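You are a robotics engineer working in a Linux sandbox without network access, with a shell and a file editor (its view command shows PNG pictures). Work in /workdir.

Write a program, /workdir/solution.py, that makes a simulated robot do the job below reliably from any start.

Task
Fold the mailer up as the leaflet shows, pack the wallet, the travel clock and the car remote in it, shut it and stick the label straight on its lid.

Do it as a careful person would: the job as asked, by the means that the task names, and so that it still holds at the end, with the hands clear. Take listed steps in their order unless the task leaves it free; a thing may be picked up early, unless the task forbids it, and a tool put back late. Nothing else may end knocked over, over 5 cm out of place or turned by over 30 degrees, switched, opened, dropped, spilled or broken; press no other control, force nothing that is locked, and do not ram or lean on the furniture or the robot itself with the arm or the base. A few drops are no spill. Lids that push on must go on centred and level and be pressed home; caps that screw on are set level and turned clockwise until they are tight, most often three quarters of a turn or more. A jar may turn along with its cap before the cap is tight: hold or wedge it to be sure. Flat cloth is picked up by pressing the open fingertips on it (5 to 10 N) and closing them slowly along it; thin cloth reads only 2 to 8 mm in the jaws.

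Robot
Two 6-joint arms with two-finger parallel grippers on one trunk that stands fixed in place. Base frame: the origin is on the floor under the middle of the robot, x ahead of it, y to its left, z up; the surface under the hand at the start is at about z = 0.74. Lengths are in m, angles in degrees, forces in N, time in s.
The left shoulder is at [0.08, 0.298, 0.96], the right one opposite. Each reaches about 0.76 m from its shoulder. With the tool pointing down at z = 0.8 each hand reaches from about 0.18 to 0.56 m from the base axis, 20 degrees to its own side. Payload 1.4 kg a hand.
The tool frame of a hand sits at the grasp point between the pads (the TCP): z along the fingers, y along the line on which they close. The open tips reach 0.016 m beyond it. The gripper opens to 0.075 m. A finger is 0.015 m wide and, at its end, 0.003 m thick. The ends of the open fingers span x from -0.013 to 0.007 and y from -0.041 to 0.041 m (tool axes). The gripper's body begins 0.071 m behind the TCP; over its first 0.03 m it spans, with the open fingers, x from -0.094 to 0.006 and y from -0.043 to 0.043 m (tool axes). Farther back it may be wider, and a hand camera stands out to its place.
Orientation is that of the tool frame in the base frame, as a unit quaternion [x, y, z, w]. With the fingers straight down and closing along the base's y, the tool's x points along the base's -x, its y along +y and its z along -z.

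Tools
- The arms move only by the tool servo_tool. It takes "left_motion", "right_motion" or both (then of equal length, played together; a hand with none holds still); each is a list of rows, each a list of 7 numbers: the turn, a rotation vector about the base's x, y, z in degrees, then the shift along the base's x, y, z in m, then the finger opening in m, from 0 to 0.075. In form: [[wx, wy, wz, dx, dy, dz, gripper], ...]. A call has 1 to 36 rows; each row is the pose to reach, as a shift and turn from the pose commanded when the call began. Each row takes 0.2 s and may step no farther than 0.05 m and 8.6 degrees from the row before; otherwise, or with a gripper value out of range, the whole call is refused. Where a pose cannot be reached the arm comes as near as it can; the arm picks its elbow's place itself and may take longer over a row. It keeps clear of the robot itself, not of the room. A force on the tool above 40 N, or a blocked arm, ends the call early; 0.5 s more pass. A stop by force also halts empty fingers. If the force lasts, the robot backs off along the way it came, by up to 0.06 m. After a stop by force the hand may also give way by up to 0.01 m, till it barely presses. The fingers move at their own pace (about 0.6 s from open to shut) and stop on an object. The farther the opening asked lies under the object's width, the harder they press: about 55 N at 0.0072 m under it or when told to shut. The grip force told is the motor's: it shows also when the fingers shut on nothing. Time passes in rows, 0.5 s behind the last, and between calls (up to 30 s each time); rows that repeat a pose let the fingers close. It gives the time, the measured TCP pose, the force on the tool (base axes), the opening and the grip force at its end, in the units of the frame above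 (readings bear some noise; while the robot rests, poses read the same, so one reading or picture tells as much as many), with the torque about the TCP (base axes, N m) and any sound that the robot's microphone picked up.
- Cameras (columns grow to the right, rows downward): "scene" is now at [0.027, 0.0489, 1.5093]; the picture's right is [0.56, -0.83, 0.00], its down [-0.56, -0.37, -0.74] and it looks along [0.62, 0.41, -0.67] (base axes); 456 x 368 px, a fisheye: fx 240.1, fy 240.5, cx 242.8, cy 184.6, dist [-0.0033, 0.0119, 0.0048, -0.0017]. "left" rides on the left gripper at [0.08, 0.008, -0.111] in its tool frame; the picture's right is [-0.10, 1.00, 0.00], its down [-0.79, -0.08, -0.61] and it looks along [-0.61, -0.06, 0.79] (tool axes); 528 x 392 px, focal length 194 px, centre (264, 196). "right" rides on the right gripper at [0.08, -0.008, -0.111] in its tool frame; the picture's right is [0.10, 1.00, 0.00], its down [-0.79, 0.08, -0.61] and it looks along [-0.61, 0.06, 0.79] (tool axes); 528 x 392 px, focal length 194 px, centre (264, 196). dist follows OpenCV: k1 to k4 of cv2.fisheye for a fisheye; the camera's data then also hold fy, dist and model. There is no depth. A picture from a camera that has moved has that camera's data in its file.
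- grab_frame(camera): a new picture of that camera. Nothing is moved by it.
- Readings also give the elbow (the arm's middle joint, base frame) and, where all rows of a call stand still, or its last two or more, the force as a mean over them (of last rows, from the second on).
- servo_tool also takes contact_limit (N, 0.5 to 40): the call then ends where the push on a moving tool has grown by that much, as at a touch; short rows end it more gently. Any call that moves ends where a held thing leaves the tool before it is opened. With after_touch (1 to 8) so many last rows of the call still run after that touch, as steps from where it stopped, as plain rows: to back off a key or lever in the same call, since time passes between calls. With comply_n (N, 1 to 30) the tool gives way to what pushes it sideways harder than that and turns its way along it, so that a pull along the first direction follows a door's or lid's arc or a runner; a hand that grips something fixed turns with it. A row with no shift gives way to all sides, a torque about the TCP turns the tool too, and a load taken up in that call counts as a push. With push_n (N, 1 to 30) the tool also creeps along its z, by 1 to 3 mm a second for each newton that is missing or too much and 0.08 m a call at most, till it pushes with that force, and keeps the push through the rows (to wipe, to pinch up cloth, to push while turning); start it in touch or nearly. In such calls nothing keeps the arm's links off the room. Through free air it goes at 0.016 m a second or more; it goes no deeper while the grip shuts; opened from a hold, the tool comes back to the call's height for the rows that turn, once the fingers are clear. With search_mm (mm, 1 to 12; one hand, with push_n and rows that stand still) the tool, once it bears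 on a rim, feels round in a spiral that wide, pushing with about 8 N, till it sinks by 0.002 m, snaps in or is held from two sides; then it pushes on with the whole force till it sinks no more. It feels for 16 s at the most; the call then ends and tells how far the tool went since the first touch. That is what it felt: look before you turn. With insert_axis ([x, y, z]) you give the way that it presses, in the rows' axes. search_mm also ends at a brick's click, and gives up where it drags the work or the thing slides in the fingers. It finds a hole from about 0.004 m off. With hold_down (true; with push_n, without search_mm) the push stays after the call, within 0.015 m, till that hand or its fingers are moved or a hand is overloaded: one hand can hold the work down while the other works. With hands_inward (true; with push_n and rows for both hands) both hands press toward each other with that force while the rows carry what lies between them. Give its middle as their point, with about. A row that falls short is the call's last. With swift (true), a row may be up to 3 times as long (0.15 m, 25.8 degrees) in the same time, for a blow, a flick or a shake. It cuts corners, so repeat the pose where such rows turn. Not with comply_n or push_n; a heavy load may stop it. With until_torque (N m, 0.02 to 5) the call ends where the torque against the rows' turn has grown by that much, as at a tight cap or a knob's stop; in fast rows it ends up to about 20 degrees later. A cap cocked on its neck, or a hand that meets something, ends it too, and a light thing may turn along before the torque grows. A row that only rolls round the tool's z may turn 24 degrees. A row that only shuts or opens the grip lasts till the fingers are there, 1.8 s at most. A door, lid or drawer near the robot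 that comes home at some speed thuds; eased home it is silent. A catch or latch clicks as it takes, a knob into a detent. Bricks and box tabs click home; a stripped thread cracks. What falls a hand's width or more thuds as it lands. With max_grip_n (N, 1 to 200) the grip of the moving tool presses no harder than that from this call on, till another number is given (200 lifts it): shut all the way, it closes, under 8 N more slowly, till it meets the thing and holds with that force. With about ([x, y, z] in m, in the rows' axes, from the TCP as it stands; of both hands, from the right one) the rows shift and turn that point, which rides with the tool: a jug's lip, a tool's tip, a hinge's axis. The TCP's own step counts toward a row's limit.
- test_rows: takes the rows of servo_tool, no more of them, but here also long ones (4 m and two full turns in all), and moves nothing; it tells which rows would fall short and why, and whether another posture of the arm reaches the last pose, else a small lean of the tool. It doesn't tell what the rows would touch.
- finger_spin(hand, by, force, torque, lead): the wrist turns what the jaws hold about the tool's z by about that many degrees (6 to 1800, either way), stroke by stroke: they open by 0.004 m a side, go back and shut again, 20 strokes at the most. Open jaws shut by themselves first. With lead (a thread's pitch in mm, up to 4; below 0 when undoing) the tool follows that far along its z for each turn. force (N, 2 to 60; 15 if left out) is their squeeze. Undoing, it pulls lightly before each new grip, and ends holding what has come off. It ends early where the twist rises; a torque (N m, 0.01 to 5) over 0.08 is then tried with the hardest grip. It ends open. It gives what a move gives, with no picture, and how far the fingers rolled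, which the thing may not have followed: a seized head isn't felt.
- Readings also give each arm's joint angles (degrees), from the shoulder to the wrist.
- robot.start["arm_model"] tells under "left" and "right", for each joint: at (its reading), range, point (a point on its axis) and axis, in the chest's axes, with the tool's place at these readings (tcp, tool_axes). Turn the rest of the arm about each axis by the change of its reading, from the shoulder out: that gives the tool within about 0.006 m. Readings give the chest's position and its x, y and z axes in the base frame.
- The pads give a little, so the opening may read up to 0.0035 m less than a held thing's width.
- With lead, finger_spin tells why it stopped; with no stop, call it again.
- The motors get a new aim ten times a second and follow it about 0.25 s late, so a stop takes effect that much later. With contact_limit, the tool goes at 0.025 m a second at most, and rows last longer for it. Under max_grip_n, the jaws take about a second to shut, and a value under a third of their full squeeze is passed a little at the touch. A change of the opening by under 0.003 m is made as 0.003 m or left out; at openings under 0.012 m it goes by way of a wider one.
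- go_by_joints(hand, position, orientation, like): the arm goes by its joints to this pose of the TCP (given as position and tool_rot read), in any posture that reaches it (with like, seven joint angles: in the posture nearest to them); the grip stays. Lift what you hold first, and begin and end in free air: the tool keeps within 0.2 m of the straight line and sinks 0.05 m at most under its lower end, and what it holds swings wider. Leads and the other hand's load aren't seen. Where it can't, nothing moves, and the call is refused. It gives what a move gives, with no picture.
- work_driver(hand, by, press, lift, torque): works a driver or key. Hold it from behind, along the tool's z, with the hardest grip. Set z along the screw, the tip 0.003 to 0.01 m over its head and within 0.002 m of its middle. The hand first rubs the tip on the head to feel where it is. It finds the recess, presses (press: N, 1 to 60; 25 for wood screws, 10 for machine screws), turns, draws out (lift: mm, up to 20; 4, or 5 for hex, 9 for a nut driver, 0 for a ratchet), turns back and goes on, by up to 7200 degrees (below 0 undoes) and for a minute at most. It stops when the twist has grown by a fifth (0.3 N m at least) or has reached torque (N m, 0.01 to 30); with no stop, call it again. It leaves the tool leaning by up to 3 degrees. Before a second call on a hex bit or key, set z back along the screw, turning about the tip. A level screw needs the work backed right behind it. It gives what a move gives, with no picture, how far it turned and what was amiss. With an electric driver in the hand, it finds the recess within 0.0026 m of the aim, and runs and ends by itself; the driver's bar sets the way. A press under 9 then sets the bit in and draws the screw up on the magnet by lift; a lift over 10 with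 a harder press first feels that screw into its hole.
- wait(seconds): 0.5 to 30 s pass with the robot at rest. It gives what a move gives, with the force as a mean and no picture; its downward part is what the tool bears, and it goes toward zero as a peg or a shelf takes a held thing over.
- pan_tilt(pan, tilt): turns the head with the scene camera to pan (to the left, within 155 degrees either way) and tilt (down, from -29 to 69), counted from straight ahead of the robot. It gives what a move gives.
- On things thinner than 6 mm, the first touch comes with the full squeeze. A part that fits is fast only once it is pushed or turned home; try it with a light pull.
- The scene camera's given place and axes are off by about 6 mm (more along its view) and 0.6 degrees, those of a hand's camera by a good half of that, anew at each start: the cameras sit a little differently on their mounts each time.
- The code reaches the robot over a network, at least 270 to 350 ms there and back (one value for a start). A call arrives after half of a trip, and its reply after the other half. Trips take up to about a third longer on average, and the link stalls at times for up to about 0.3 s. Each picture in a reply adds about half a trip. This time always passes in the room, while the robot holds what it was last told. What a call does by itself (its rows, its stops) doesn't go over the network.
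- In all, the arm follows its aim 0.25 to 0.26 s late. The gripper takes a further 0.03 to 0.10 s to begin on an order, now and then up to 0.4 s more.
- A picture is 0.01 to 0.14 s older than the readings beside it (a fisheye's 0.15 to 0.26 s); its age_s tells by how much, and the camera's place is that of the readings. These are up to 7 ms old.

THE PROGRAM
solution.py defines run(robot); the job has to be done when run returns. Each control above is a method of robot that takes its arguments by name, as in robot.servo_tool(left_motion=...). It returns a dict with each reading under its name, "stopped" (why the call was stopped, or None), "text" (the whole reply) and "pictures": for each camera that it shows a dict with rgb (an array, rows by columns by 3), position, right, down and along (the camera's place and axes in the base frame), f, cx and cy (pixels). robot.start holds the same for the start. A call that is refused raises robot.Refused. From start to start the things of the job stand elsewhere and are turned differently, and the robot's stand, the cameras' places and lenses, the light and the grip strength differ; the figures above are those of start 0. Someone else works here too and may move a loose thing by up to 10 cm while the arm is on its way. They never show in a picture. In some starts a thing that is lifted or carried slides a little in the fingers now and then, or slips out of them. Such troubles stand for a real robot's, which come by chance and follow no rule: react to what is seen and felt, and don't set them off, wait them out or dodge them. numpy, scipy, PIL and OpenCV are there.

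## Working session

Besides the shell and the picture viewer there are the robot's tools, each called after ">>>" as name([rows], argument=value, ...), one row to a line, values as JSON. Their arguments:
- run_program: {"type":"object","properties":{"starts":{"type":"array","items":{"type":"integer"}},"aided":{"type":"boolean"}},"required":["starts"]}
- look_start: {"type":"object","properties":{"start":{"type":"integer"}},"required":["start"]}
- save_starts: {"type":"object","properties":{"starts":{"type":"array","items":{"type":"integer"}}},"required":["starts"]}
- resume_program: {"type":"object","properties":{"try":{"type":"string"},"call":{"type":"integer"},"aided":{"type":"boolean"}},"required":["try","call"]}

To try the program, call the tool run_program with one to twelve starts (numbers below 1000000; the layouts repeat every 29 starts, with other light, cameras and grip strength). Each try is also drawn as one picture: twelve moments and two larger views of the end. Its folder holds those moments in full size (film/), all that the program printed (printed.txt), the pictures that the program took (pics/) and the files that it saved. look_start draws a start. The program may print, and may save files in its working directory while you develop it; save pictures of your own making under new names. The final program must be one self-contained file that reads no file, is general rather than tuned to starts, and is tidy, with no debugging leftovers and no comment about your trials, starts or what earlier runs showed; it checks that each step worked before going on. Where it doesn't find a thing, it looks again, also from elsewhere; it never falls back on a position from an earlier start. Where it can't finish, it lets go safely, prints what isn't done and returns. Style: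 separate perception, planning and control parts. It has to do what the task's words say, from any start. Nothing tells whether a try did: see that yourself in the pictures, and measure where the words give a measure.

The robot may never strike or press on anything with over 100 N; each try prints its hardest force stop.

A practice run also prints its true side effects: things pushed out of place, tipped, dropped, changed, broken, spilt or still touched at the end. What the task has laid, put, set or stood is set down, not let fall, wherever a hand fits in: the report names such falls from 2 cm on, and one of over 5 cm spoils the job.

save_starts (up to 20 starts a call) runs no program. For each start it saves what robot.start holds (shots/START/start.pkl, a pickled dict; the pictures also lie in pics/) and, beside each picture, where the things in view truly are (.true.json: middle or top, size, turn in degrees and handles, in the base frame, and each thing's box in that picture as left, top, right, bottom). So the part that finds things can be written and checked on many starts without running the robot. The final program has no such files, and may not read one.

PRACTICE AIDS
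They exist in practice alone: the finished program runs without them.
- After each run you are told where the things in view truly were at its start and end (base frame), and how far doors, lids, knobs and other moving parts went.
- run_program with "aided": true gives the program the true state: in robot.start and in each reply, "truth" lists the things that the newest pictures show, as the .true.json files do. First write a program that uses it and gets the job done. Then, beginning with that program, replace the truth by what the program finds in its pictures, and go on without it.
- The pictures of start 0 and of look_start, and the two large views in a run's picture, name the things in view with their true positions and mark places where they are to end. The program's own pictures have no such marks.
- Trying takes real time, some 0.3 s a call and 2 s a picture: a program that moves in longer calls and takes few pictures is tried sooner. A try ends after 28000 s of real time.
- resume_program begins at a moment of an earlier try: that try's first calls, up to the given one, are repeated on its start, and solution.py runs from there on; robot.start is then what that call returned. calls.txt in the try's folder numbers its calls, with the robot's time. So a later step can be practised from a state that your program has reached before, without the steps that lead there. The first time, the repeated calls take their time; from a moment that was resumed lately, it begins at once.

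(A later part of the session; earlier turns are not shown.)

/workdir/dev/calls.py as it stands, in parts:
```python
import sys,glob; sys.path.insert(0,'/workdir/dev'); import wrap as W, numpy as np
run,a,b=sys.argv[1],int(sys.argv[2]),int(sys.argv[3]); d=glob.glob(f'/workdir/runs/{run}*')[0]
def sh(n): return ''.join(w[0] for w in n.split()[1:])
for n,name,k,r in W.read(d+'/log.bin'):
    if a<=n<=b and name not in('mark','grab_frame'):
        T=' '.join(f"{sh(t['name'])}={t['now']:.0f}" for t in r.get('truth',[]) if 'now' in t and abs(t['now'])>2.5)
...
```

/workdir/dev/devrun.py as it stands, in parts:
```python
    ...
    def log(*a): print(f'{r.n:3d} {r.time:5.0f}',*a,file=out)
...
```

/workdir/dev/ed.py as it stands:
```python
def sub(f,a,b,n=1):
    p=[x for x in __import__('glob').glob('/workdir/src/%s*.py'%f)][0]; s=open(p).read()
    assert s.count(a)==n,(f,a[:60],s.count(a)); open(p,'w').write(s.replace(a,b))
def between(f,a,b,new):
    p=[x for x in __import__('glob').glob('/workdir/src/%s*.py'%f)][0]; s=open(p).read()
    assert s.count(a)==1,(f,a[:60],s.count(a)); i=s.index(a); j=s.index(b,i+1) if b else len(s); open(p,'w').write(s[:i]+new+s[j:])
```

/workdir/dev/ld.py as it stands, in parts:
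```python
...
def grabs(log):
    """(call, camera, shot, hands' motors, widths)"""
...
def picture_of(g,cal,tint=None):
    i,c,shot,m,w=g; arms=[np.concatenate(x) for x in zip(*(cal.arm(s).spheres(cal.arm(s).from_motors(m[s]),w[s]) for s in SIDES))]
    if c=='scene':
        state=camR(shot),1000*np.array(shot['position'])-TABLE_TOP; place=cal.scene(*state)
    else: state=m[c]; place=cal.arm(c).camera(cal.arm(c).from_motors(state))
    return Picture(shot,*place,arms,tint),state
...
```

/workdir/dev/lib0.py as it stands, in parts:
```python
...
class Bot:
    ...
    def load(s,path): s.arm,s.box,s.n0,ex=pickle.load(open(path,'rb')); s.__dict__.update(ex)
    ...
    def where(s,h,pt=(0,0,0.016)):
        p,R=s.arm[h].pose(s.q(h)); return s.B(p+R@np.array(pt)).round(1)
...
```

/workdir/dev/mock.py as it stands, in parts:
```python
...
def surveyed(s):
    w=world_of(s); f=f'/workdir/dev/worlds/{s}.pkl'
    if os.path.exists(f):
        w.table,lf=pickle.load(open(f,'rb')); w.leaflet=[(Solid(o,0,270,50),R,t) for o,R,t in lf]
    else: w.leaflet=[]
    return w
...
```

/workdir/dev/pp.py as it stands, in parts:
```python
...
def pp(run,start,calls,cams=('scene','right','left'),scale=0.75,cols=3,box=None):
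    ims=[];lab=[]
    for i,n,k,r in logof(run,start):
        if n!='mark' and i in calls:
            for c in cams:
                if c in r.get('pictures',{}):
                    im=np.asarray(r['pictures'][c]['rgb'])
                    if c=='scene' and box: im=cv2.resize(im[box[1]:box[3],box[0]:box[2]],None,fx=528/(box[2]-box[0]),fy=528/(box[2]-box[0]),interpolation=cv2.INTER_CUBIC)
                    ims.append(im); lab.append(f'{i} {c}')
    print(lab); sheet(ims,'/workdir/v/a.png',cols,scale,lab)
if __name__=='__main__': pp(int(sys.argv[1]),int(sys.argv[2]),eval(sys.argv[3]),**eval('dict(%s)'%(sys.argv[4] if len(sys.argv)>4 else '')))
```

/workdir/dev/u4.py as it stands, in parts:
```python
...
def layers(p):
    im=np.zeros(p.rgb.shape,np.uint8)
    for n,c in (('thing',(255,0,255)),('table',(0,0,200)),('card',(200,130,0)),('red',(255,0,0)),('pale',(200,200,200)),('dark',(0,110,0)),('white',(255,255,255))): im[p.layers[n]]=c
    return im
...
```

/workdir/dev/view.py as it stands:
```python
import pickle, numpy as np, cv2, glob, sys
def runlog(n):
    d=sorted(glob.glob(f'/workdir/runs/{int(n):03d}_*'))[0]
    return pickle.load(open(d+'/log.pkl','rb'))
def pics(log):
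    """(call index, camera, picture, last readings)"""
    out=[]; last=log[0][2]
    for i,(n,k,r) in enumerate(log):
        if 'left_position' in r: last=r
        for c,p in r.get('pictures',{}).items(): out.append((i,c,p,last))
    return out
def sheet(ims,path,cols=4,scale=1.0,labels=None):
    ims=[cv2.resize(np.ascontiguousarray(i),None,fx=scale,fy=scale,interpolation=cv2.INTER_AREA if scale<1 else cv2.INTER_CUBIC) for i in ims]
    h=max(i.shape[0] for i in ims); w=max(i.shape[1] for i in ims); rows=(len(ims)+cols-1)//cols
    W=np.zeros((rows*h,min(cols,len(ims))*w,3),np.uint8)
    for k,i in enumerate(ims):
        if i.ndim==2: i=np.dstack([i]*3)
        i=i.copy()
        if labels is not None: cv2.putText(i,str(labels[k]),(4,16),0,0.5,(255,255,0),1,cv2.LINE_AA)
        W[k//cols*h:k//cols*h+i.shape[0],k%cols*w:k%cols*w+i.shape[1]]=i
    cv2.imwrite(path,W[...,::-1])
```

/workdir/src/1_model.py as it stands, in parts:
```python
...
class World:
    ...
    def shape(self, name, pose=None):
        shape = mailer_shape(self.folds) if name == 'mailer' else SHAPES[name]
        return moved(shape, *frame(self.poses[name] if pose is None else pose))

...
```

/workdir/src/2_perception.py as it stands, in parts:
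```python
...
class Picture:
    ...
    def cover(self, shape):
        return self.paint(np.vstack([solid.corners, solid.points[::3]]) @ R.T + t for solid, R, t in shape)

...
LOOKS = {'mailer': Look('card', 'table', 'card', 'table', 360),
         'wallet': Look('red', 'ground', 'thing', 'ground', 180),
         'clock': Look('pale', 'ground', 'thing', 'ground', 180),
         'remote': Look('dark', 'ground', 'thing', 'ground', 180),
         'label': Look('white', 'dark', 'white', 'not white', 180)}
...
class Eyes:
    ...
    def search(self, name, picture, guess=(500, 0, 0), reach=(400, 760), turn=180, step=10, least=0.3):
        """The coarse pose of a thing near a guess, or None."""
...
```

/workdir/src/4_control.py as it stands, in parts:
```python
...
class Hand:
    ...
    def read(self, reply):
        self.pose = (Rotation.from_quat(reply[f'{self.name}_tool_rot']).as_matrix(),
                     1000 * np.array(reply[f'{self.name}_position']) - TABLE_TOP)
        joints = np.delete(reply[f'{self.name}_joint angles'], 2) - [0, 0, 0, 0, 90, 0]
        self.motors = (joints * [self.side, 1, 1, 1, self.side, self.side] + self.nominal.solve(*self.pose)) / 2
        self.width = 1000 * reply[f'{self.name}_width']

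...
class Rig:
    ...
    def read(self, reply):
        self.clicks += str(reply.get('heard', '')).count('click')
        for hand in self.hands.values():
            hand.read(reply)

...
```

```bash
cd /workdir; cat src/2_perception.py
```

```text
# ======================================================================================================================
# Perception
# ======================================================================================================================

class Picture:
    """A picture with its camera's place and its pixels sorted by colour, measured against the table's own."""

    def __init__(self, shot, axes, origin, arms, tint=None):
        self.axes, self.origin = axes, origin
        self.focal = np.array([shot['f'], shot.get('fy', shot['f'])])
        self.fisheye = shot['dist'] if shot.get('model') == 'fisheye' else None
        self.centre = np.array([shot['cx'], shot['cy']]) - 0.5
        self.rgb = cv2.GaussianBlur(np.asarray(shot['rgb'], np.float32), (0, 0), 0.7)
        log = np.log(self.rgb + 5)
        warm, red, light = log[..., 0] - log[..., 2], log[..., 0] - log[..., 1], log.mean(2)
        if tint is None:
            lit = light > np.log(35)
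            bluest = lit & (np.abs(warm - np.percentile(warm[lit], 4)) < 0.1)
            tint = np.median(warm[bluest]), np.median(red[bluest])
        self.tint = tint
        warm, red = warm - tint[0], red - tint[1]
        table = warm < 0.14
        light = light - np.median(light[table & (light > np.log(35))] if table.mean() > 0.03 else light)
        table &= light > -0.9
        card = (warm > 0.55) & (red > 0.2) & (red < 0.62)
        seen = ~self.hidden_by(*arms)
        grey = seen & ~table & (warm < 0.55)
        self.layers = {'table': table, 'card': card, 'ground': table | card, 'thing': seen & ~table & ~card,
                       'red': seen & (red > 0.62), 'pale': grey & (light > -0.15), 'dark': grey & (light < -0.25),
                       'white': grey & (light > 0.1)}
        self.layers['not card'] = seen & ~card
        self.layers['not white'] = ~self.layers['white'] & (light < 0.35) & seen

    def project(self, points):
        local = (points - self.origin) @ self.axes
        if self.fisheye is None:
            return self.centre + self.focal * local[..., :2] / np.maximum(local[..., 2:], 5)
        off = np.linalg.norm(local[..., :2], axis=-1, keepdims=True) + 1e-9
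        angle = np.arctan2(off, local[..., 2:])
        bent = angle * np.polyval([*self.fisheye[::-1], 1], angle ** 2)
        return self.centre + self.focal * local[..., :2] * bent / off

    def paint(self, clouds):
        """The mask of the pixels that convex clouds of points cover."""
        mask = np.zeros(self.rgb.shape[:2], np.uint8)
        for cloud in clouds:
            cloud = cloud[(cloud - self.origin) @ self.axes[:, 2] > 15]
            if len(cloud) > 2:
                cv2.fillConvexPoly(mask, cv2.convexHull((16 * self.project(cloud)).astype(np.int32)), 1, shift=4)
        return mask > 0

    def cover(self, shape):
        return self.paint(np.vstack([solid.corners, solid.points[::3]]) @ R.T + t for solid, R, t in shape)

    def hidden_by(self, middles, radii):
        apart = np.linalg.norm(middles - self.origin, axis=1) > radii + 35
        ball = unit(np.array([v for v in itertools.product((-1, 0, 1), repeat=3) if any(v)], float))
        return self.paint(middles[apart, None] + (radii[apart, None, None] + 3) * ball)

    def read(self, mask, pixels):
        """A mask's values at pixels; False outside the picture."""
        u, v = np.moveaxis(np.round(pixels).astype(int), -1, 0)
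        height, width = mask.shape
        return (u >= 0) & (u < width) & (v >= 0) & (v < height) & mask[v.clip(0, height - 1), u.clip(0, width - 1)]

    def silhouette(self, shape):
        """The points on a shape's outline in this picture: their solid, place in it, pixel and outward normal."""
        found = []
        for number, (solid, R, t) in enumerate(shape):
            eye = (self.origin - t) @ R
            across = unit(np.cross(solid.starts - eye, solid.tangents))
            heights = (solid.corners - eye) @ across.T
            sense = (heights.max(0) < 0.01).astype(int) - (heights.min(0) > -0.01)
            chosen = sense[solid.edge_of] != 0
            edges, local = solid.edge_of[chosen], solid.points[chosen]
            if solid.half[2] <= BOARD / 2:      # a board's cut edge is dark: the edge that shows is its near face's
                local[:, 2] = solid.middle[2] + np.copysign(solid.half[2], eye[2])
            found.append((np.full(len(edges), number), local, local @ R.T + t, solid.tangents[edges] @ R.T,
                          (sense[:, None] * across)[edges] @ R.T))
        owners, local, points, tangents, outward = map(np.concatenate, zip(*found))
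        pixels = self.project(points)
        normals = unit(self.project(points + 0.2 * tangents) - pixels)[:, ::-1] * [1, -1]
        normals *= np.sign(((self.project(points + 0.2 * outward) - pixels) * normals).sum(1, keepdims=True))
        clear = ~self.cover(shape)
        free = self.read(clear, pixels + 2.8 * normals) & self.read(clear, pixels + 4.5 * normals)
        free &= (points - self.origin) @ self.axes[:, 2] > 30
        return owners[free], local[free], pixels[free], normals[free]

    def find_edges(self, pixels, normals, radius, inside, outside):
        """Where along each normal one layer gives way to another: whether it does, and how many pixels out."""
        steps = np.arange(-radius - 3, radius + 3.1, 0.5)
        track = pixels[:, None] + steps[:, None] * normals[:, None]
        colours = np.stack([map_coordinates(self.rgb[..., c], [track[..., 1], track[..., 0]], order=1)
                            for c in range(3)], -1)
        change = np.linalg.norm(colours[:, 7:-3] - colours[:, 3:-7], axis=-1)
        peak = (change[:, 1:-1] >= change[:, :-2]) & (change[:, 1:-1] >= change[:, 2:])
        valid = self.read(self.layers[inside], track[:, 1:-11]) & self.read(self.layers[outside], track[:, 11:-1])
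        strength = change[:, 1:-1] * peak * valid / (1 + (steps[6:-6] / (2 * radius)) ** 2)
        best, rows = strength.argmax(1), np.arange(len(pixels))
        before, at, after = (change[rows, best + k] for k in range(3))
        fine = np.clip(0.25 * (before - after) / np.minimum(before - 2 * at + after, -1e-6), -0.25, 0.25)
        return strength[rows, best] > 8, steps[6:-6][best] + fine

    def support(self, shape, number):
        """How well the edges of one board of a shape show: each point that should be in view counts from -1 to 1."""
        solid, R, t = shape[number]
        eye = (self.origin - t) @ R - solid.middle
        if abs(eye[2]) < 0.25 * np.linalg.norm(eye) or np.linalg.norm(eye) > 450:
            return 0
        near = (solid.points[:, 2] > solid.middle[2]) == (eye[2] > 0)
        points, tangents = solid.points[near] @ R.T + t, solid.tangents[solid.edge_of[near]] @ R.T
        pixels = self.project(points)
        normals = unit(self.project(points + 0.2 * tangents) - pixels)[:, ::-1] * [1, -1]
        seen = self.read(self.layers['ground'], pixels - 4 * normals) & self.read(self.layers['ground'], pixels + 4 * normals)
        for other, R, t in shape[:number] + shape[number + 1:]:
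            start, ends = (self.origin - t) @ R, (points - t) @ R
            share = (start[2] - BOARD / 2) / (start[2] - ends[:, 2:] + 1e-9)
            seen &= (np.abs(share[:, 0] - 0.49) > 0.49) | (other.distance(start + share * (ends - start)) > 0)
        track = pixels[:, None] + np.arange(-3, 4)[:, None] * normals[:, None]
        light = np.log(5 + map_coordinates(self.rgb[..., 0], [track[..., 1], track[..., 0]], order=1))
        return (np.clip(np.abs(light[:, 3:] - light[:, :-3]).max(1) / 0.08, 0, 2) - 1)[seen].sum()

    def shadow(self, points):
        """Where on the table's plane the camera sees points."""
        return (self.origin + (points - self.origin) * self.origin[2] / (self.origin[2] - points[:, 2:]))[:, :2]


PLAN_STEP = 4


def plan_grid(middle, half):
    xs, ys = (m + PLAN_STEP * np.arange(-(h // PLAN_STEP), h // PLAN_STEP + 1) for m, h in zip(middle, half))
    return np.stack(np.meshgrid(xs, ys, 0., indexing='ij'), -1)[:, :, 0]


def large_patches(mask, share, width):
    """The patches of a mask that are wider than so many cells and have a share of the largest one's area."""
    _, patches, stats, _ = cv2.connectedComponentsWithStats(cv2.morphologyEx(np.uint8(mask), cv2.MORPH_OPEN, np.ones((width, width))))
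    areas = stats[1:, cv2.CC_STAT_AREA]
    return np.isin(patches, 1 + np.flatnonzero(areas >= share * areas.max(initial=0)))


def find_table(picture):
    """The rectangle round the table's colour."""
    grid = plan_grid((600, 0), (480, 950))
    blue = large_patches(picture.read(picture.layers['table'], picture.project(grid)), 0.1, 7)
    if not blue.any():
        raise Trouble('the table is not in view')
    return cv2.boxPoints(cv2.minAreaRect(np.float32(grid[blue][:, :2]))).astype(float)


def find_leaflet(picture, world):
    """The upright block round the leaflet's pale patch that takes up least of the table."""
    grid = plan_grid((600, 0), (480, 950))
    on_table = world.inside_table(grid) > 20
    pale = large_patches(picture.read(picture.layers['pale'], picture.project(grid)) & on_table, 1, 3)
    if pale.sum() * PLAN_STEP ** 2 < 150 ** 2:
        return []
    blocks = []
    for yaw in range(0, 90, 2):
        patch, table = (to_local((0, 0, yaw), grid[cells])[:, :2] for cells in (pale, on_table))
        low, high = patch.min(0), patch.max(0)
        blocks.append((((table >= low) & (table <= high)).all(1).sum(), yaw, low[0], high[0], low[1], high[1]))
    _, yaw, *bounds = min(blocks)
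    return alone(Solid(rectangle(*bounds), 0, 270, 50), rot(Z, yaw))


def match(picture, contrast, shape, guess, reach, yaws):
    """The pose near a guess at which a shape's shadow covers most of its colour and is ringed by the ground's.

    contrast gives for points on the table 1 where they show the colour and -1 where they show the ground.
    """
    shadows = [[picture.shadow(corners_of([one])) for one in moved(shape, *frame([*guess[:2], yaw]))] for yaw in yaws]
    cloud = np.concatenate(sum(shadows, []))
    middle, half = (cloud.max(0) + cloud.min(0)) / 2, np.ptp(cloud, axis=0) / 2 + 24
    plan, patch = np.float32(contrast(plan_grid(middle, half + reach))), plan_grid(middle, half)
    best = (-np.inf, None)
    for yaw, shadow in zip(yaws, shadows):
        mask = np.zeros(patch.shape[:2], np.uint8)
        for points in shadow:
            cells = 16 * (points - patch[0, 0, :2])[:, ::-1] / PLAN_STEP
            cv2.fillConvexPoly(mask, cv2.convexHull(cells.astype(np.int32)), 1, shift=4)
        ring = cv2.dilate(mask, np.ones((9, 9))) - mask
        scores = cv2.matchTemplate(plan, np.float32(mask / mask.sum() - ring / ring.sum()) / 2, cv2.TM_CCORR)
        cell = np.unravel_index(scores.argmax(), scores.shape)
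        if scores[cell] > best[0]:
            shift = PLAN_STEP * (cell - (np.array(scores.shape) - 1) / 2)
            best = scores[cell], np.array([*(guess[:2] + shift * (1 - corners_of(shape)[:, 2].mean() / picture.origin[2])), yaw])
    return best


Fit = namedtuple('Fit', 'values covariance count share')


def fit(pictures, shape_of, start, spread, inside, outside, radii):
    """The values near a start for which a shape's outline lies on the edges in the pictures."""
    start = np.array(start, float)
    values, prior, nudge = start.copy(), np.diag(1 / np.square(spread, dtype=float)), 0.05
    for radius in radii:
        shape = shape_of(values)
        nudged = [[np.array(column) for column in list(zip(*shape_of(values + nudge * e)))[1:]] for e in np.eye(len(start))]
        slopes, gaps, expected = [np.zeros((0, len(start)))], [np.zeros(0)], 0
        for picture in pictures:
            owners, local, pixels, normals = picture.silhouette(shape)
            if not len(owners):
                continue
            found, gap = picture.find_edges(pixels, normals, radius, inside, outside)
            shifts = [((picture.project(apply(R[owners], local) + t[owners]) - pixels) * normals).sum(1) for R, t in nudged]
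            slopes.append(np.stack(shifts, 1)[found] / nudge)
            gaps.append(gap[found])
            expected += (picture.read(picture.layers[inside], pixels - 3 * normals)
                         | picture.read(picture.layers[outside], pixels - 3 * normals)).sum()
        slopes, gaps, step = np.concatenate(slopes), np.concatenate(gaps), np.zeros(len(start))
        for scale in radius * np.array([1, 0.5, 0.3, 0.2, 0.2]):
            weights = 1 / (1 + ((gaps - slopes @ step) / scale) ** 2)
            information = slopes.T @ (weights[:, None] * slopes) + prior
            step = np.linalg.solve(information, slopes.T @ (weights * gaps) + prior @ (start - values))
        values += step
    count = int((np.abs(gaps - slopes @ step) < 1.5).sum())
    return Fit(values, np.linalg.inv(information), count, count / max(expected, 1))


# How a thing looks: its colour and the ground's for finding it, and the layers on the two sides of its outline.
Look = namedtuple('Look', 'colour ground inside outside period')
LOOKS = {'mailer': Look('card', 'table', 'card', 'table', 360),
         'wallet': Look('red', 'ground', 'thing', 'ground', 180),
         'clock': Look('pale', 'ground', 'thing', 'ground', 180),
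         'remote': Look('dark', 'ground', 'thing', 'ground', 180),
         'label': Look('white', 'dark', 'white', 'not white', 180)}
Sighting = namedtuple('Sighting', 'camera motors axes origin weight placing')


class Calibration:
    """The errors of both arms and of the scene camera, worked out from sightings of the flat blank."""

    ARM_SPREAD = np.r_[0.7, 1, 1, 1.5, 1.5, 3, [0.25] * 3, [3.5] * 3, [0.5] * 3, [5] * 3]
    USUAL = -0.75 * np.isin(np.arange(42), (13, 31))           # both shoulders lean back a little
    SCENE_SPREAD = np.r_[[0.6] * 3, 6, 6, 9]
    HAND_NOISE, SCENE_NOISE = np.r_[[0.05] * 3, [0.3] * 3], np.r_[[0.01] * 3, [0.1] * 3]

    def __init__(self):
        self.errors = self.USUAL.copy()
        self.placings = []
        self.sightings = []

    def arm(self, side, errors=None):
        errors = self.errors if errors is None else errors
        return Arm(side, errors[:18] if side == RIGHT else errors[18:36])

    def scene(self, axes, origin, errors=None):
        errors = self.errors if errors is None else errors
        return axes @ rotation(errors[36:39]), origin + axes @ errors[39:42]

    def add(self, picture, camera, state):
        """Measures a camera's place from the blank. state holds the arm's motor angles or the scene camera's place."""
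        pose, origin = self.placings[-1], picture.origin
        blank = moved(mailer_shape({}), *frame(pose))

        def seen_from(shift):
            back = rotation(shift[:3]).T
            return moved(blank, back, origin - back @ (origin + shift[3:]))

        first = not any(s.camera == camera for s in self.sightings)
        radii = (8, 5, 3, 3) if camera == 'scene' else (40, 28, 18, 10, 5, 3, 3) if first else (24, 14, 8, 4, 3)
        found = fit([picture], seen_from, np.zeros(6), [4] * 3 + [15] * 3, 'card', 'table', radii)
        if found.count < 70 or found.share < 0.6:
            return False
        R, t = frame(pose)
        noise = self.SCENE_NOISE if camera == 'scene' else self.HAND_NOISE
        weight = np.linalg.cholesky(np.linalg.inv(0.5 * found.covariance + np.diag(noise ** 2))).T
        self.sightings.append(Sighting(camera, state, R.T @ rotation(found.values[:3]) @ picture.axes,
                                       R.T @ (origin + found.values[3:] - t), weight, len(self.placings) - 1))
        return True

    def misfits(self, values):
        """How far each sighting lies from what the errors and the blank's placings predict, in spreads."""
        placings, misfits = values[42:].reshape(-1, 3), np.zeros((len(self.sightings), 6))
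        for camera in {s.camera for s in self.sightings}:
            numbers = [n for n, s in enumerate(self.sightings) if s.camera == camera]
            _, states, axes, origins, weights, placing = zip(*(self.sightings[n] for n in numbers))
            if camera == 'scene':
                own_axes, own_origins = self.scene(*map(np.array, zip(*states)), values)
            else:
                arm = self.arm(camera, values)
                own_axes, own_origins = arm.camera(arm.from_motors(np.array(states)))
            R, t = frame(placings[list(placing)])
            gaps = np.hstack([turn_between(R @ np.array(axes), own_axes), own_origins - apply(R, origins) - t])
            misfits[numbers] = apply(np.array(weights), gaps)
        return misfits

    def solve(self):
        """Gauss-Newton steps in which sightings that fit badly count less."""
        values = np.r_[self.errors, np.ravel(self.placings)]
        usual = np.r_[self.USUAL, values[42:]]
        prior = np.diag(np.r_[self.ARM_SPREAD, self.ARM_SPREAD, self.SCENE_SPREAD, np.full(len(values) - 42, 100)] ** -2.)
        for _ in range(2):
            gaps = self.misfits(values).ravel()
            slopes = np.stack([self.misfits(values + 0.01 * e).ravel() - gaps for e in np.eye(len(values))], 1) / 0.01
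            weights = np.ones(len(gaps))
            for _ in range(6):
                step = np.linalg.solve(slopes.T @ (weights[:, None] * slopes) + prior, prior @ (usual - values) - slopes.T @ (weights * gaps))
                weights = np.repeat(1 / (1 + ((gaps + slopes @ step).reshape(-1, 6) ** 2).mean(1) / 9), 6)
            values = values + step
        self.errors, self.placings = values[:42], list(values[42:].reshape(-1, 3))
        return np.sqrt(np.mean(self.misfits(values) ** 2, axis=1))


class Eyes:
    """Takes pictures and keeps the world up to date with them. A camera is 'scene' or a hand's side."""

    def __init__(self, rig, world):
        self.rig, self.world = rig, world
        self.calibration = Calibration()
        self.tints = {}

    def take(self, camera):
        """A new picture, and the state of the camera from which its place was reckoned."""
        shot = self.rig.grab(camera)
        if camera == 'scene':
            u, _, v = np.linalg.svd(np.array([shot['right'], shot['down'], shot['along']]).T)
            state = u @ v, 1000 * np.array(shot['position']) - TABLE_TOP
            place = self.calibration.scene(*state)
        else:
            hand = self.rig.hands[camera]
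            state = hand.bent_motors()
            place = hand.arm.camera(hand.arm.from_motors(state))
        arms = [np.concatenate(parts) for parts in zip(*(hand.spheres() for hand in self.rig.hands.values()))]
        picture = Picture(shot, *place, arms, self.tints.get(camera))
        self.tints[camera] = picture.tint
        return picture, state

    def pictures(self, *cameras):
        return [self.take(camera)[0] for camera in cameras]

    def calibrate(self, camera):
        """Adds a sighting of the flat blank, if the camera sees enough of it."""
        picture, state = self.take(camera)
        if not self.calibration.add(picture, camera, state):
            return False
        self.misfits = self.calibration.solve()
        for side, hand in self.rig.hands.items():
            hand.arm = self.calibration.arm(side)
        self.world.poses['mailer'] = self.calibration.placings[-1]
        return True

    def search(self, name, picture, guess=(500, 0, 0), reach=(400, 760), turn=180, step=10, least=0.3):
        """The coarse pose of a thing near a guess, or None."""
        world, look, pose = self.world, LOOKS[name], np.array(guess, float)
        layer = picture.layers[look.colour].astype(int) - picture.layers[look.ground]
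        if name in ITEM_SIZES:
            layer *= ~picture.cover(world.shape('feeder') + world.leaflet)

        def contrast(grid):
            pixels = picture.project(grid)
            return (picture.read(layer > 0, pixels).astype(int) - picture.read(layer < 0, pixels)) * (world.inside_table(grid) > 0)

        shape, turn = world.shape(name, (0, 0, 0)), min(turn, look.period / 2)
        _, pose = match(picture, contrast, shape, pose, np.array(reach), pose[2] + np.arange(-turn, turn + 1, step))
        self.score, pose = match(picture, contrast, shape, pose, np.array([40, 40]), pose[2] + step * np.arange(-1, 1.1, 0.25))
        return pose if self.score > least else None

    def find_feeder(self, picture):
        """The pose of the label on its feeder, which lies behind it, or None."""
        pose = self.search('label', picture)
        if pose is None:
            return None
        pose = max((pose + [0, 0, turn] for turn in (0, 90, 180, 270)),
                   key=lambda turned: picture.layers['thing'][picture.cover(self.world.shape('feeder', turned))].mean())
        return self.refine('label', [picture], pose).values

    def refine(self, name, pictures, guess, radii=(8, 5, 3), spread=(12, 12, 10)):
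        look = LOOKS[name]
        return fit(pictures, lambda pose: self.world.shape(name, pose), guess, spread, look.inside, look.outside, radii)

    def scan_fold(self, pictures, name, angles):
        """Sets a fold to the angle at which the mailer covers most card and least table, and the panel's edges show."""
        R, t = frame(self.world.poses['mailer'])
        worth = [p.layers['card'].astype(float) - p.layers['table'] for p in pictures]
        sizes = [np.sum((p.origin - t) ** 2) / np.prod(p.focal) for p in pictures]
        scores = []
        for angle in angles:
            shape = moved(mailer_shape({**self.world.folds, name: angle}), R, t)
            scores.append(sum(size * w[p.cover(shape)].sum() + 40 * p.support(shape, list(PANELS).index(name))
                              for p, w, size in zip(pictures, worth, sizes)) - 0.5 * abs(angle - self.world.folds[name]))
        self.world.folds[name] = float(angles[int(np.argmax(scores))])

    def fit_mailer(self, pictures, loose, radii, spread=(8, 8, 4)):
        """Fits the mailer's pose and its loose folds to the pictures."""
        world = self.world

        def shape_of(values):
            return moved(mailer_shape({**world.folds, **dict(zip(loose, values[3:]))}), *frame(values[:3]))

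        start = np.r_[world.poses['mailer'], [world.folds[name] for name in loose]]
        return fit(pictures, shape_of, start, np.r_[spread, [4] * len(loose)], 'card', 'not card', radii)

    def find_item(self, name, picture):
        """The pose of an item, near where it was or else anywhere, or None."""
        near = self.search(name, picture, self.world.poses[name], (130, 130)) if name in self.world.poses else None
        pose = self.search(name, picture) if near is None else near
        return None if pose is None else self.refine(name, [picture], pose, (4, 3), (4, 4, 5)).values

    def find_blank(self, picture):
        pose = self.search('mailer', picture)
        return None if pose is None else self.refine('mailer', [picture], pose).values

    def notice_shift(self):
        """Begins a new placing of the blank if it has been moved since the last."""
        picture, = self.pictures('scene')
        known = self.calibration.placings[-1]
        found = self.refine('mailer', [picture], known)
        pose = found.values if found.share > 0.6 else self.find_blank(picture)
        if pose is not None and np.linalg.norm(pose_change(known, pose) * [1, 1, 3]) > 8:
            self.calibration.placings.append(pose)

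    def close_up(self, name, side):
        """Measures the pose of an item or the label with a hand's camera. Tells whether it is about where it was."""
        picture, = self.pictures(side)
        pose = self.search(name, picture, self.world.poses[name], (24, 24), 15, 5, 0.4)
        if pose is not None:
            self.world.poses[name] = self.refine(name, [picture], pose, (7, 4, 3), (5, 5, 5)).values
        return pose is not None

    def track_mailer(self, pictures, scans):
        """Measures the mailer's pose and folds. scans gives the angles to try for the folds that may have changed much."""
        world = self.world
        loose = [name for name in PANELS if name in scans or name in world.loose]
        pose, folds = world.poses['mailer'], dict(world.folds)
        for reach, turn in ((0, 0), (40, 10), (160, 40), (200, 180)):
            guess = self.search('mailer', pictures[0], pose, (reach, reach), turn, 5) if reach else pose
            if guess is None:
                continue
            world.poses['mailer'] = guess
            world.poses['mailer'] = self.fit_mailer(pictures, [], (12, 7, 4)).values
            for name, angles in scans.items():
                self.scan_fold(pictures, name, angles)
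            found = self.fit_mailer(pictures, loose, (6, 4, 3))
            world.poses['mailer'] = found.values[:3]
            world.folds.update(zip(loose, found.values[3:]))
            self.share = found.share
            if found.count > 100 and found.share > 0.6:
                return True
            world.poses['mailer'] = pose
            world.folds.update(folds)
        return False
```

```bash
cd /workdir; sed -n '/^class World/,$p' src/1_model.py; sed -n '/^def clearance/,/^def find_route/p' src/3_planning.py >/dev/null; sed -n '/^class Solid/,/^def mailer_panels/p' src/1_model.py
```

```text
class World:
    """What is known of the things: the table's outline, their poses and the mailer's folds."""

    def __init__(self):
        self.table = np.array(rectangle(150, 900, -750, 750), float)
        self.leaflet = []
        self.poses = {}
        self.folds = {name: 0. for name in PANELS if name != 'base'}
        self.loose = set()                  # the folds that are creased and free to spring

    def shape(self, name, pose=None):
        shape = mailer_shape(self.folds) if name == 'mailer' else SHAPES[name]
        return moved(shape, *frame(self.poses[name] if pose is None else pose))

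    def furniture(self):
        """What is to stay untouched: the trunk, the room beyond the table's far sides, the feeder and the leaflet."""
        (_, right), (far, left) = self.table.min(0), self.table.max(0)
        wall = block(2000, 2000, 1000, spacing=2000)
        walls = [(wall, np.eye(3), np.array([x, y, 0.])) for x, y in ((far + 1020, 0), (0, left + 1020), (0, right - 1020))]
        return TRUNK + walls + self.leaflet + sum((self.shape(name) for name in ('feeder', 'label') if name in self.poses), [])

    def obstacles(self, but=()):
        loose = [name for name in ('mailer', *ITEM_SIZES) if name in self.poses and name not in but]
        return self.furniture() + sum((self.shape(name) for name in loose), [])

    def inside_table(self, points):
        """How far points lie within the table's outline."""
        along = unit(np.roll(self.table, -1, 0) - self.table)
        inward = along[:, ::-1] * [-1, 1]
        inward *= np.sign(((self.table.mean(0) - self.table) * inward).sum(1))[:, None]
        return (np.asarray(points)[..., :2] @ inward.T - (self.table * inward).sum(1)).min(-1)
class Solid:
    """A convex prism with points along its edges. A shape is a list of (solid, axes, origin)."""

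    def __init__(self, outline, bottom, top, spacing=5):
        count = len(outline)
        self.outline = np.array(outline, float)
        self.corners = np.array([(x, y, z) for z in (top, bottom) for x, y in outline], float)
        low, high = self.corners.min(0), self.corners.max(0)
        self.middle, self.half = (low + high) / 2, (high - low) / 2
        ends = [(base + i, base + (i + 1) % count) for base in (0, count) for i in range(count)]
        ends += [(i, i + count) for i in range(count) if top - bottom > 2 * spacing]
        self.starts, finishes = self.corners[np.array(ends).T]
        self.tangents = unit(finishes - self.starts)
        counts = (np.linalg.norm(finishes - self.starts, axis=1) / spacing).astype(int)
        self.edge_of = np.repeat(np.arange(len(ends)), counts)
        along = np.concatenate([(np.arange(n) + 0.5) / max(n, 1) for n in counts])[:, None]
        self.points = self.starts[self.edge_of] * (1 - along) + finishes[self.edge_of] * along

    def distance(self, points):
        """Signed distance of points in the solid's frame from the box around it."""
        beyond = np.abs(points - self.middle) - self.half
        return np.linalg.norm(np.maximum(beyond, 0), axis=-1) + np.minimum(beyond.max(-1), 0)


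def rectangle(x0, x1, y0, y1):
    return [(x0, y0), (x1, y0), (x1, y1), (x0, y1)]


def block(width, length, height, bottom=0, spacing=5):
    return Solid(rectangle(-width / 2, width / 2, -length / 2, length / 2), bottom, bottom + height, spacing)


def moved(shape, R, t):
    return [(solid, R @ axes, R @ origin + t) for solid, axes, origin in shape]


def alone(solid, axes=np.eye(3), origin=(0, 0, 0)):
    return [(solid, axes, np.array(origin, float))]


def corners_of(shape):
    return np.concatenate([solid.corners @ R.T + t for solid, R, t in shape])


def edge_points(shape, every):
    return np.concatenate([solid.points[::every] @ R.T + t for solid, R, t in shape])


Panel = namedtuple('Panel', 'parent hinge axis sense solid')
BOARD = 3


def part(side, name):
    return f'{NAME[side]} {name}'


def mailer_panels():
```

```bash
cd /workdir; cat > dev/sheet.py <<'EOF'
"""sheet.py RUN cam a b [scale] [crop x0,y0,x1,y1]: the pictures of a camera taken in calls a..b"""
import sys,glob; sys.path.insert(0,'/workdir/dev'); import wrap as W, numpy as np, cv2
run,cams,a,b=sys.argv[1],sys.argv[2].split(','),int(sys.argv[3]),int(sys.argv[4]); sc=float(sys.argv[5]) if len(sys.argv)>5 else 1; d=glob.glob(f'/workdir/runs/{run}*')[0]; ims=[]
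for n,name,k,r in W.read(d+'/log.bin'):
    if a<=n<=b and name=='grab_frame' and k['camera'] in cams:
        im=np.ascontiguousarray(r['pictures'][k['camera']]['rgb'][...,::-1]).astype(np.uint8)
        if len(sys.argv)>6: x0,y0,x1,y1=map(int,sys.argv[6].split(',')); im=im[y0:y1,x0:x1]
        im=cv2.resize(im,None,fx=sc,fy=sc,interpolation=cv2.INTER_CUBIC); cv2.putText(im,f'{n} {k["camera"]}',(4,14),0,0.5,(0,255,255)); ims.append(im)
h=max(i.shape[0] for i in ims); w=max(i.shape[1] for i in ims); c=max(1,min(len(ims),1400//w)); out=np.zeros((h*-(-len(ims)//c),w*c,3),np.uint8)
for i,im in enumerate(ims): out[i//c*h:i//c*h+im.shape[0],i%c*w:i%c*w+im.shape[1]]=im
cv2.imwrite('/workdir/v/a.png',out); print(len(ims),out.shape)
EOF
python dev/sheet.py 109 scene 357 381 1.3 70,90,420,260
```

```text
7 (663, 1365, 3)
```

View /workdir/v/a.png

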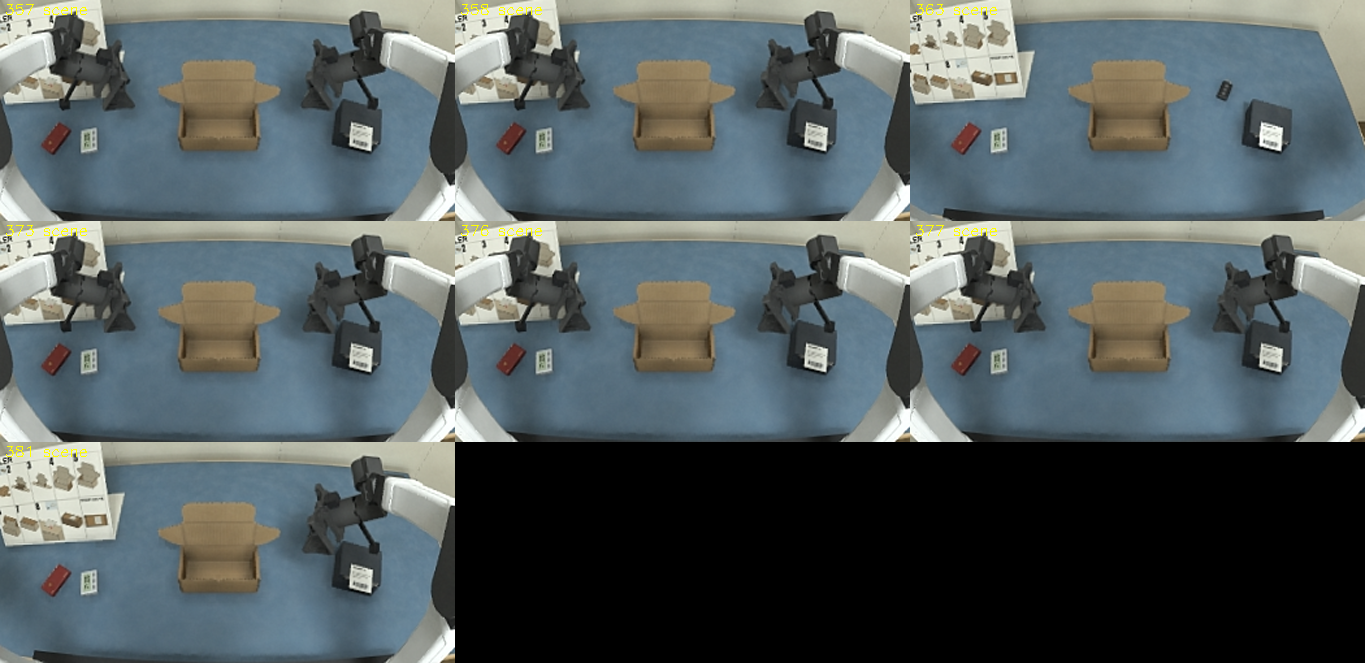

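```bash
cd /workdir; cat dev/ld.py; cat dev/looks.py | head -30; ls runs | tail -32 | tr '\n' ' '; du -sh runs; df -h /workdir | tail -1
```

```text
import sys,glob,pickle,time; sys.path.insert(0,'/workdir/dev')
for _f in sorted(glob.glob('/workdir/src/[0-9]*.py')): exec(compile(open(_f).read(),_f,'exec'))
np.set_printoptions(suppress=True,precision=2,linewidth=200)
from view import sheet, runlog, pics
from util import camR, truth, load
def overlay(p,shape,scale=2,col=(255,255,0),im=None):
    if im is None: im=cv2.resize(np.clip(p.rgb,0,255).astype(np.uint8),None,fx=scale,fy=scale,interpolation=cv2.INTER_CUBIC)
    o,l,u,n=p.silhouette(shape)
    for a in u: cv2.circle(im,tuple((((a+.5)*scale-.5)*8).astype(int)),5,col,-1,cv2.LINE_AA,3)
    return im
NOARMS=(np.zeros((0,3)),np.zeros(0))
import wrap as W
def logof(n,start=None):
    return W.read(sorted(glob.glob(f'/workdir/runs/{int(n):03d}_start{"*" if start is None else start}/log.bin'))[0])
def grabs(log):
    """(call, camera, shot, hands' motors, widths)"""
    H={s:Hand(s) for s in SIDES}; out=[]
    for i,n,k,r in log:
        if n=='mark': continue
        if 'left_position' in r:
            for h in H.values(): h.read(r)
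        if n=='grab_frame':
            c=k['camera']; out.append((i,{'left':LEFT,'right':RIGHT}.get(c,c),r['pictures'][c],{s:H[s].motors for s in SIDES},{s:H[s].width for s in SIDES}))
    return out
def picture_of(g,cal,tint=None):
    i,c,shot,m,w=g; arms=[np.concatenate(x) for x in zip(*(cal.arm(s).spheres(cal.arm(s).from_motors(m[s]),w[s]) for s in SIDES))]
    if c=='scene':
        state=camR(shot),1000*np.array(shot['position'])-TABLE_TOP; place=cal.scene(*state)
    else: state=m[c]; place=cal.arm(c).camera(cal.arm(c).from_motors(state))
    return Picture(shot,*place,arms,tint),state
def alltruth(s):
    return {n:np.array([1000*t['centre'][0],1000*t['centre'][1],t['yaw']]) for n,t in truth(s%29).items() if 'yaw' in t and 'centre' in t}
import types
_m=types.ModuleType('sol'); _m.__dict__.update(globals()); sys.modules['sol']=_m
def job_of(run,start,k):
    return pickle.load(open(glob.glob(f'/workdir/runs/{int(run):03d}_start{start}/ck{k}.pkl')[0],'rb'))[0]
from ld import *
def looks(run,start):
    """(call, data, pictures) for every look"""
    L=logof(run,start); G=[(i,k['camera'],r['pictures'][k['camera']]) for i,n,k,r in L if n=='grab_frame']; out=[]
    for i,n,k,d in L:
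        if n=='mark' and k=='look':
            shots=[g for g in G if g[0]<=i][-len(d['places']):]
            out.append((i,d,lambda d=d,shots=shots:[Picture(s[2],a,o,d['arms'],t) for s,(a,o,t) in zip(shots,d['places'])]))
    return out
def wire(p,shape,im,scale,col=(255,255,0)):
    for solid,R,t in shape:
        P=solid.points[::1]@R.T+t; P=P[(P-p.origin)@p.axes[:,2]>20]
        for a in p.project(P): cv2.circle(im,tuple((((a+.5)*scale-.5)*8).astype(int)),3,col,-1,cv2.LINE_AA,3)
    return im
def crop(p,im,pose,scale,size):
    c=p.project(to_world(pose,[[0,30,50]]))[0]*scale; c=np.clip(c,0,im.shape[1::-1]).astype(int); w,h=size
    return np.pad(im,((h//2,h//2),(w//2,w//2),(0,0)))[c[1]:c[1]+h,c[0]:c[0]+w]
def show(run,start,calls,scale=1.6,size=(400,340),mode='sil'):
    ims=[];lab=[]
    for i,d,ps in looks(run,start):
        if i in calls:
            pose,F=d['got']; shape=moved(mailer_shape(F),*frame(pose)); print(i,{k:round(float(v)) for k,v in F.items() if abs(v)>3})
            for p in ps():
                im=cv2.resize(np.clip(p.rgb,0,255).astype(np.uint8),None,fx=scale,fy=scale,interpolation=cv2.INTER_CUBIC)
                im=overlay(p,shape,scale,im=im) if mode=='sil' else wire(p,shape,im,scale) if mode=='wire' else im
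                ims.append(crop(p,im,pose,scale,size)); lab.append(i)
    sheet(ims,'/workdir/v/a.png',3,1,lab)
if __name__=='__main__': show(int(sys.argv[1]),int(sys.argv[2]),eval(sys.argv[3]),**eval('dict(%s)'%(sys.argv[4] if len(sys.argv)>4 else '')))
096_start17 096_start18 096_start2 096_start20 096_start23 096_start24 096_start25 096_start6 096_start7 096_start8 097_start11 097_start18 097_start24 097_start6 098_start11 099_start11 099_start18 099_start6 099_start8 100_start11 100_start18 100_start6 100_start8 101_start11 102_start11 103_start11 104_start11 105_start11 106_start11 107_start11 108_start11 109_start11 2.4G	runs
/dev/vda        252G  3.9G   78G   5% /
```

```bash
cd /workdir; cat > /tmp/e.py <<'EOF'
exec(open('/workdir/dev/ed.py').read())
sub(2,"""            layer *= ~picture.cover(world.shape('feeder') + world.leaflet)
""","""            layer = np.where((layer > 0) & ~picture.cover(world.shape('feeder') + world.leaflet), 1, -1)
""")
EOF
python /tmp/e.py; cd dev; cat > items.py <<'EOF'
from ld import *
import os
TI={'wallet':'wallet','clock':'travel clock','remote':'car remote'}
def evaluate(d,every=3):
    run,start=os.path.basename(d).split('_start'); ks=sorted(glob.glob(d+'/ck*.pkl'),key=os.path.getmtime)
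    if not ks: return
    job=pickle.load(open(ks[-1],'rb'))[0]; cal=job.eyes.calibration; E=job.eyes; L=W.read(d+'/log.bin'); T={i:{t['name']:t for t in r.get('truth',[])} for i,n,k,r in L if n=='grab_frame'}
    if 'feeder' not in job.poses: return
    res={n:([],[]) for n in TI}
    G=[g for g in grabs(L) if g[1]=='scene' and g[3] and T[g[0]]]
    for g in G[:1]+G[1::max(1,len(G)//every)]:
        p,_=picture_of(g,cal)
        for n,tn in TI.items():
            if tn not in T[g[0]]: continue
            t=T[g[0]][tn]; P=np.array([1000*t['centre'][0],1000*t['centre'][1],t['yaw']-90]); cov=p.cover(job.world.shape(n,P))
            hid=1-(p.layers['not card']|p.layers['card'])[cov].mean()
            f=E.search(n,p,least=-1); e=np.linalg.norm(f[:2]-P[:2])
            if hid<0.1: res[n][0].append(f'{E.score:.2f}'+('' if e<20 else f'!{g[0]}'))
            keep=p.layers[LOOKS[n].colour]; p.layers[LOOKS[n].colour]=keep&~(cv2.dilate(np.uint8(cov),np.ones((9,9)))>0)
            E.search(n,p,least=-1); res[n][1].append(E.score); p.layers[LOOKS[n].colour]=keep
    print(run,start,*[f"| {n[:3]} {' '.join(a)} F{max(b,default=0):.2f}" for n,(a,b) in res.items()])
for d in sys.argv[1:]:
    for x in sorted(glob.glob(f'/workdir/runs/{d}')): evaluate(x)
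EOF
time python items.py '096*' '100*' '109*' 2>&1 | tail -22
```

```text
100 11 | wal 0.68 0.68 0.68 0.68 F0.17 | clo 0.91 0.92 0.90 F0.37 | rem 0.53 0.51 0.71!50 F0.71
100 18 | wal 0.65 0.64 F0.16 | clo 0.90 0.91 0.89 F0.33 | rem 0.64 0.64 0.64 0.42!156 F0.42
100 6 | wal 0.66 0.67 0.70 0.70 F0.16 | clo 0.87 0.87 0.87 F0.23 | rem 0.60 0.60 0.61 0.58 0.65 F0.71
100 8 | wal 0.66 0.67 F0.16 | clo 0.92 0.93 0.91 F0.23 | rem 0.55 0.56 0.56 F0.50
109 11 | wal 0.69 0.68 0.69 F0.17 | clo 0.91 0.84 0.76 F0.24 | rem 0.50 F0.55
real	0m5.269s
user	0m4.806s
sys	0m0.618s
```

```bash
cd /workdir/dev; cat > /tmp/v.py <<'EOF'
import sys; sys.path.insert(0,'/workdir/dev')
from ld import *
import os
ims=[]
for run,start,calls in((100,11,(0,50)),(100,6,(0,)),(100,18,(156,)),(100,8,(0,)),(109,11,(357,))):
    d=f'/workdir/runs/{run}_start{start}'; job=pickle.load(open(sorted(glob.glob(d+'/ck*.pkl'),key=os.path.getmtime)[-1],'rb'))[0]; G=[g for g in grabs(W.read(d+'/log.bin')) if g[1]=='scene']
    for c in calls:
        g=next(g for g in G if g[0]>=c); p,_=picture_of(g,job.eyes.calibration); im=np.clip(p.rgb,0,255).astype(np.uint8)
        hid=~(p.layers['not card']|p.layers['card']); im[hid]=im[hid]//2+np.uint8([0,60,0]); im[p.layers['dark']]=(255,0,255); ims.append(cv2.resize(im[60:290],None,fx=1.5,fy=1.5))
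sheet(ims,'/workdir/v/a.png',2,1,range(len(ims)))
EOF
python /tmp/v.py
```

```text
(no output)
```

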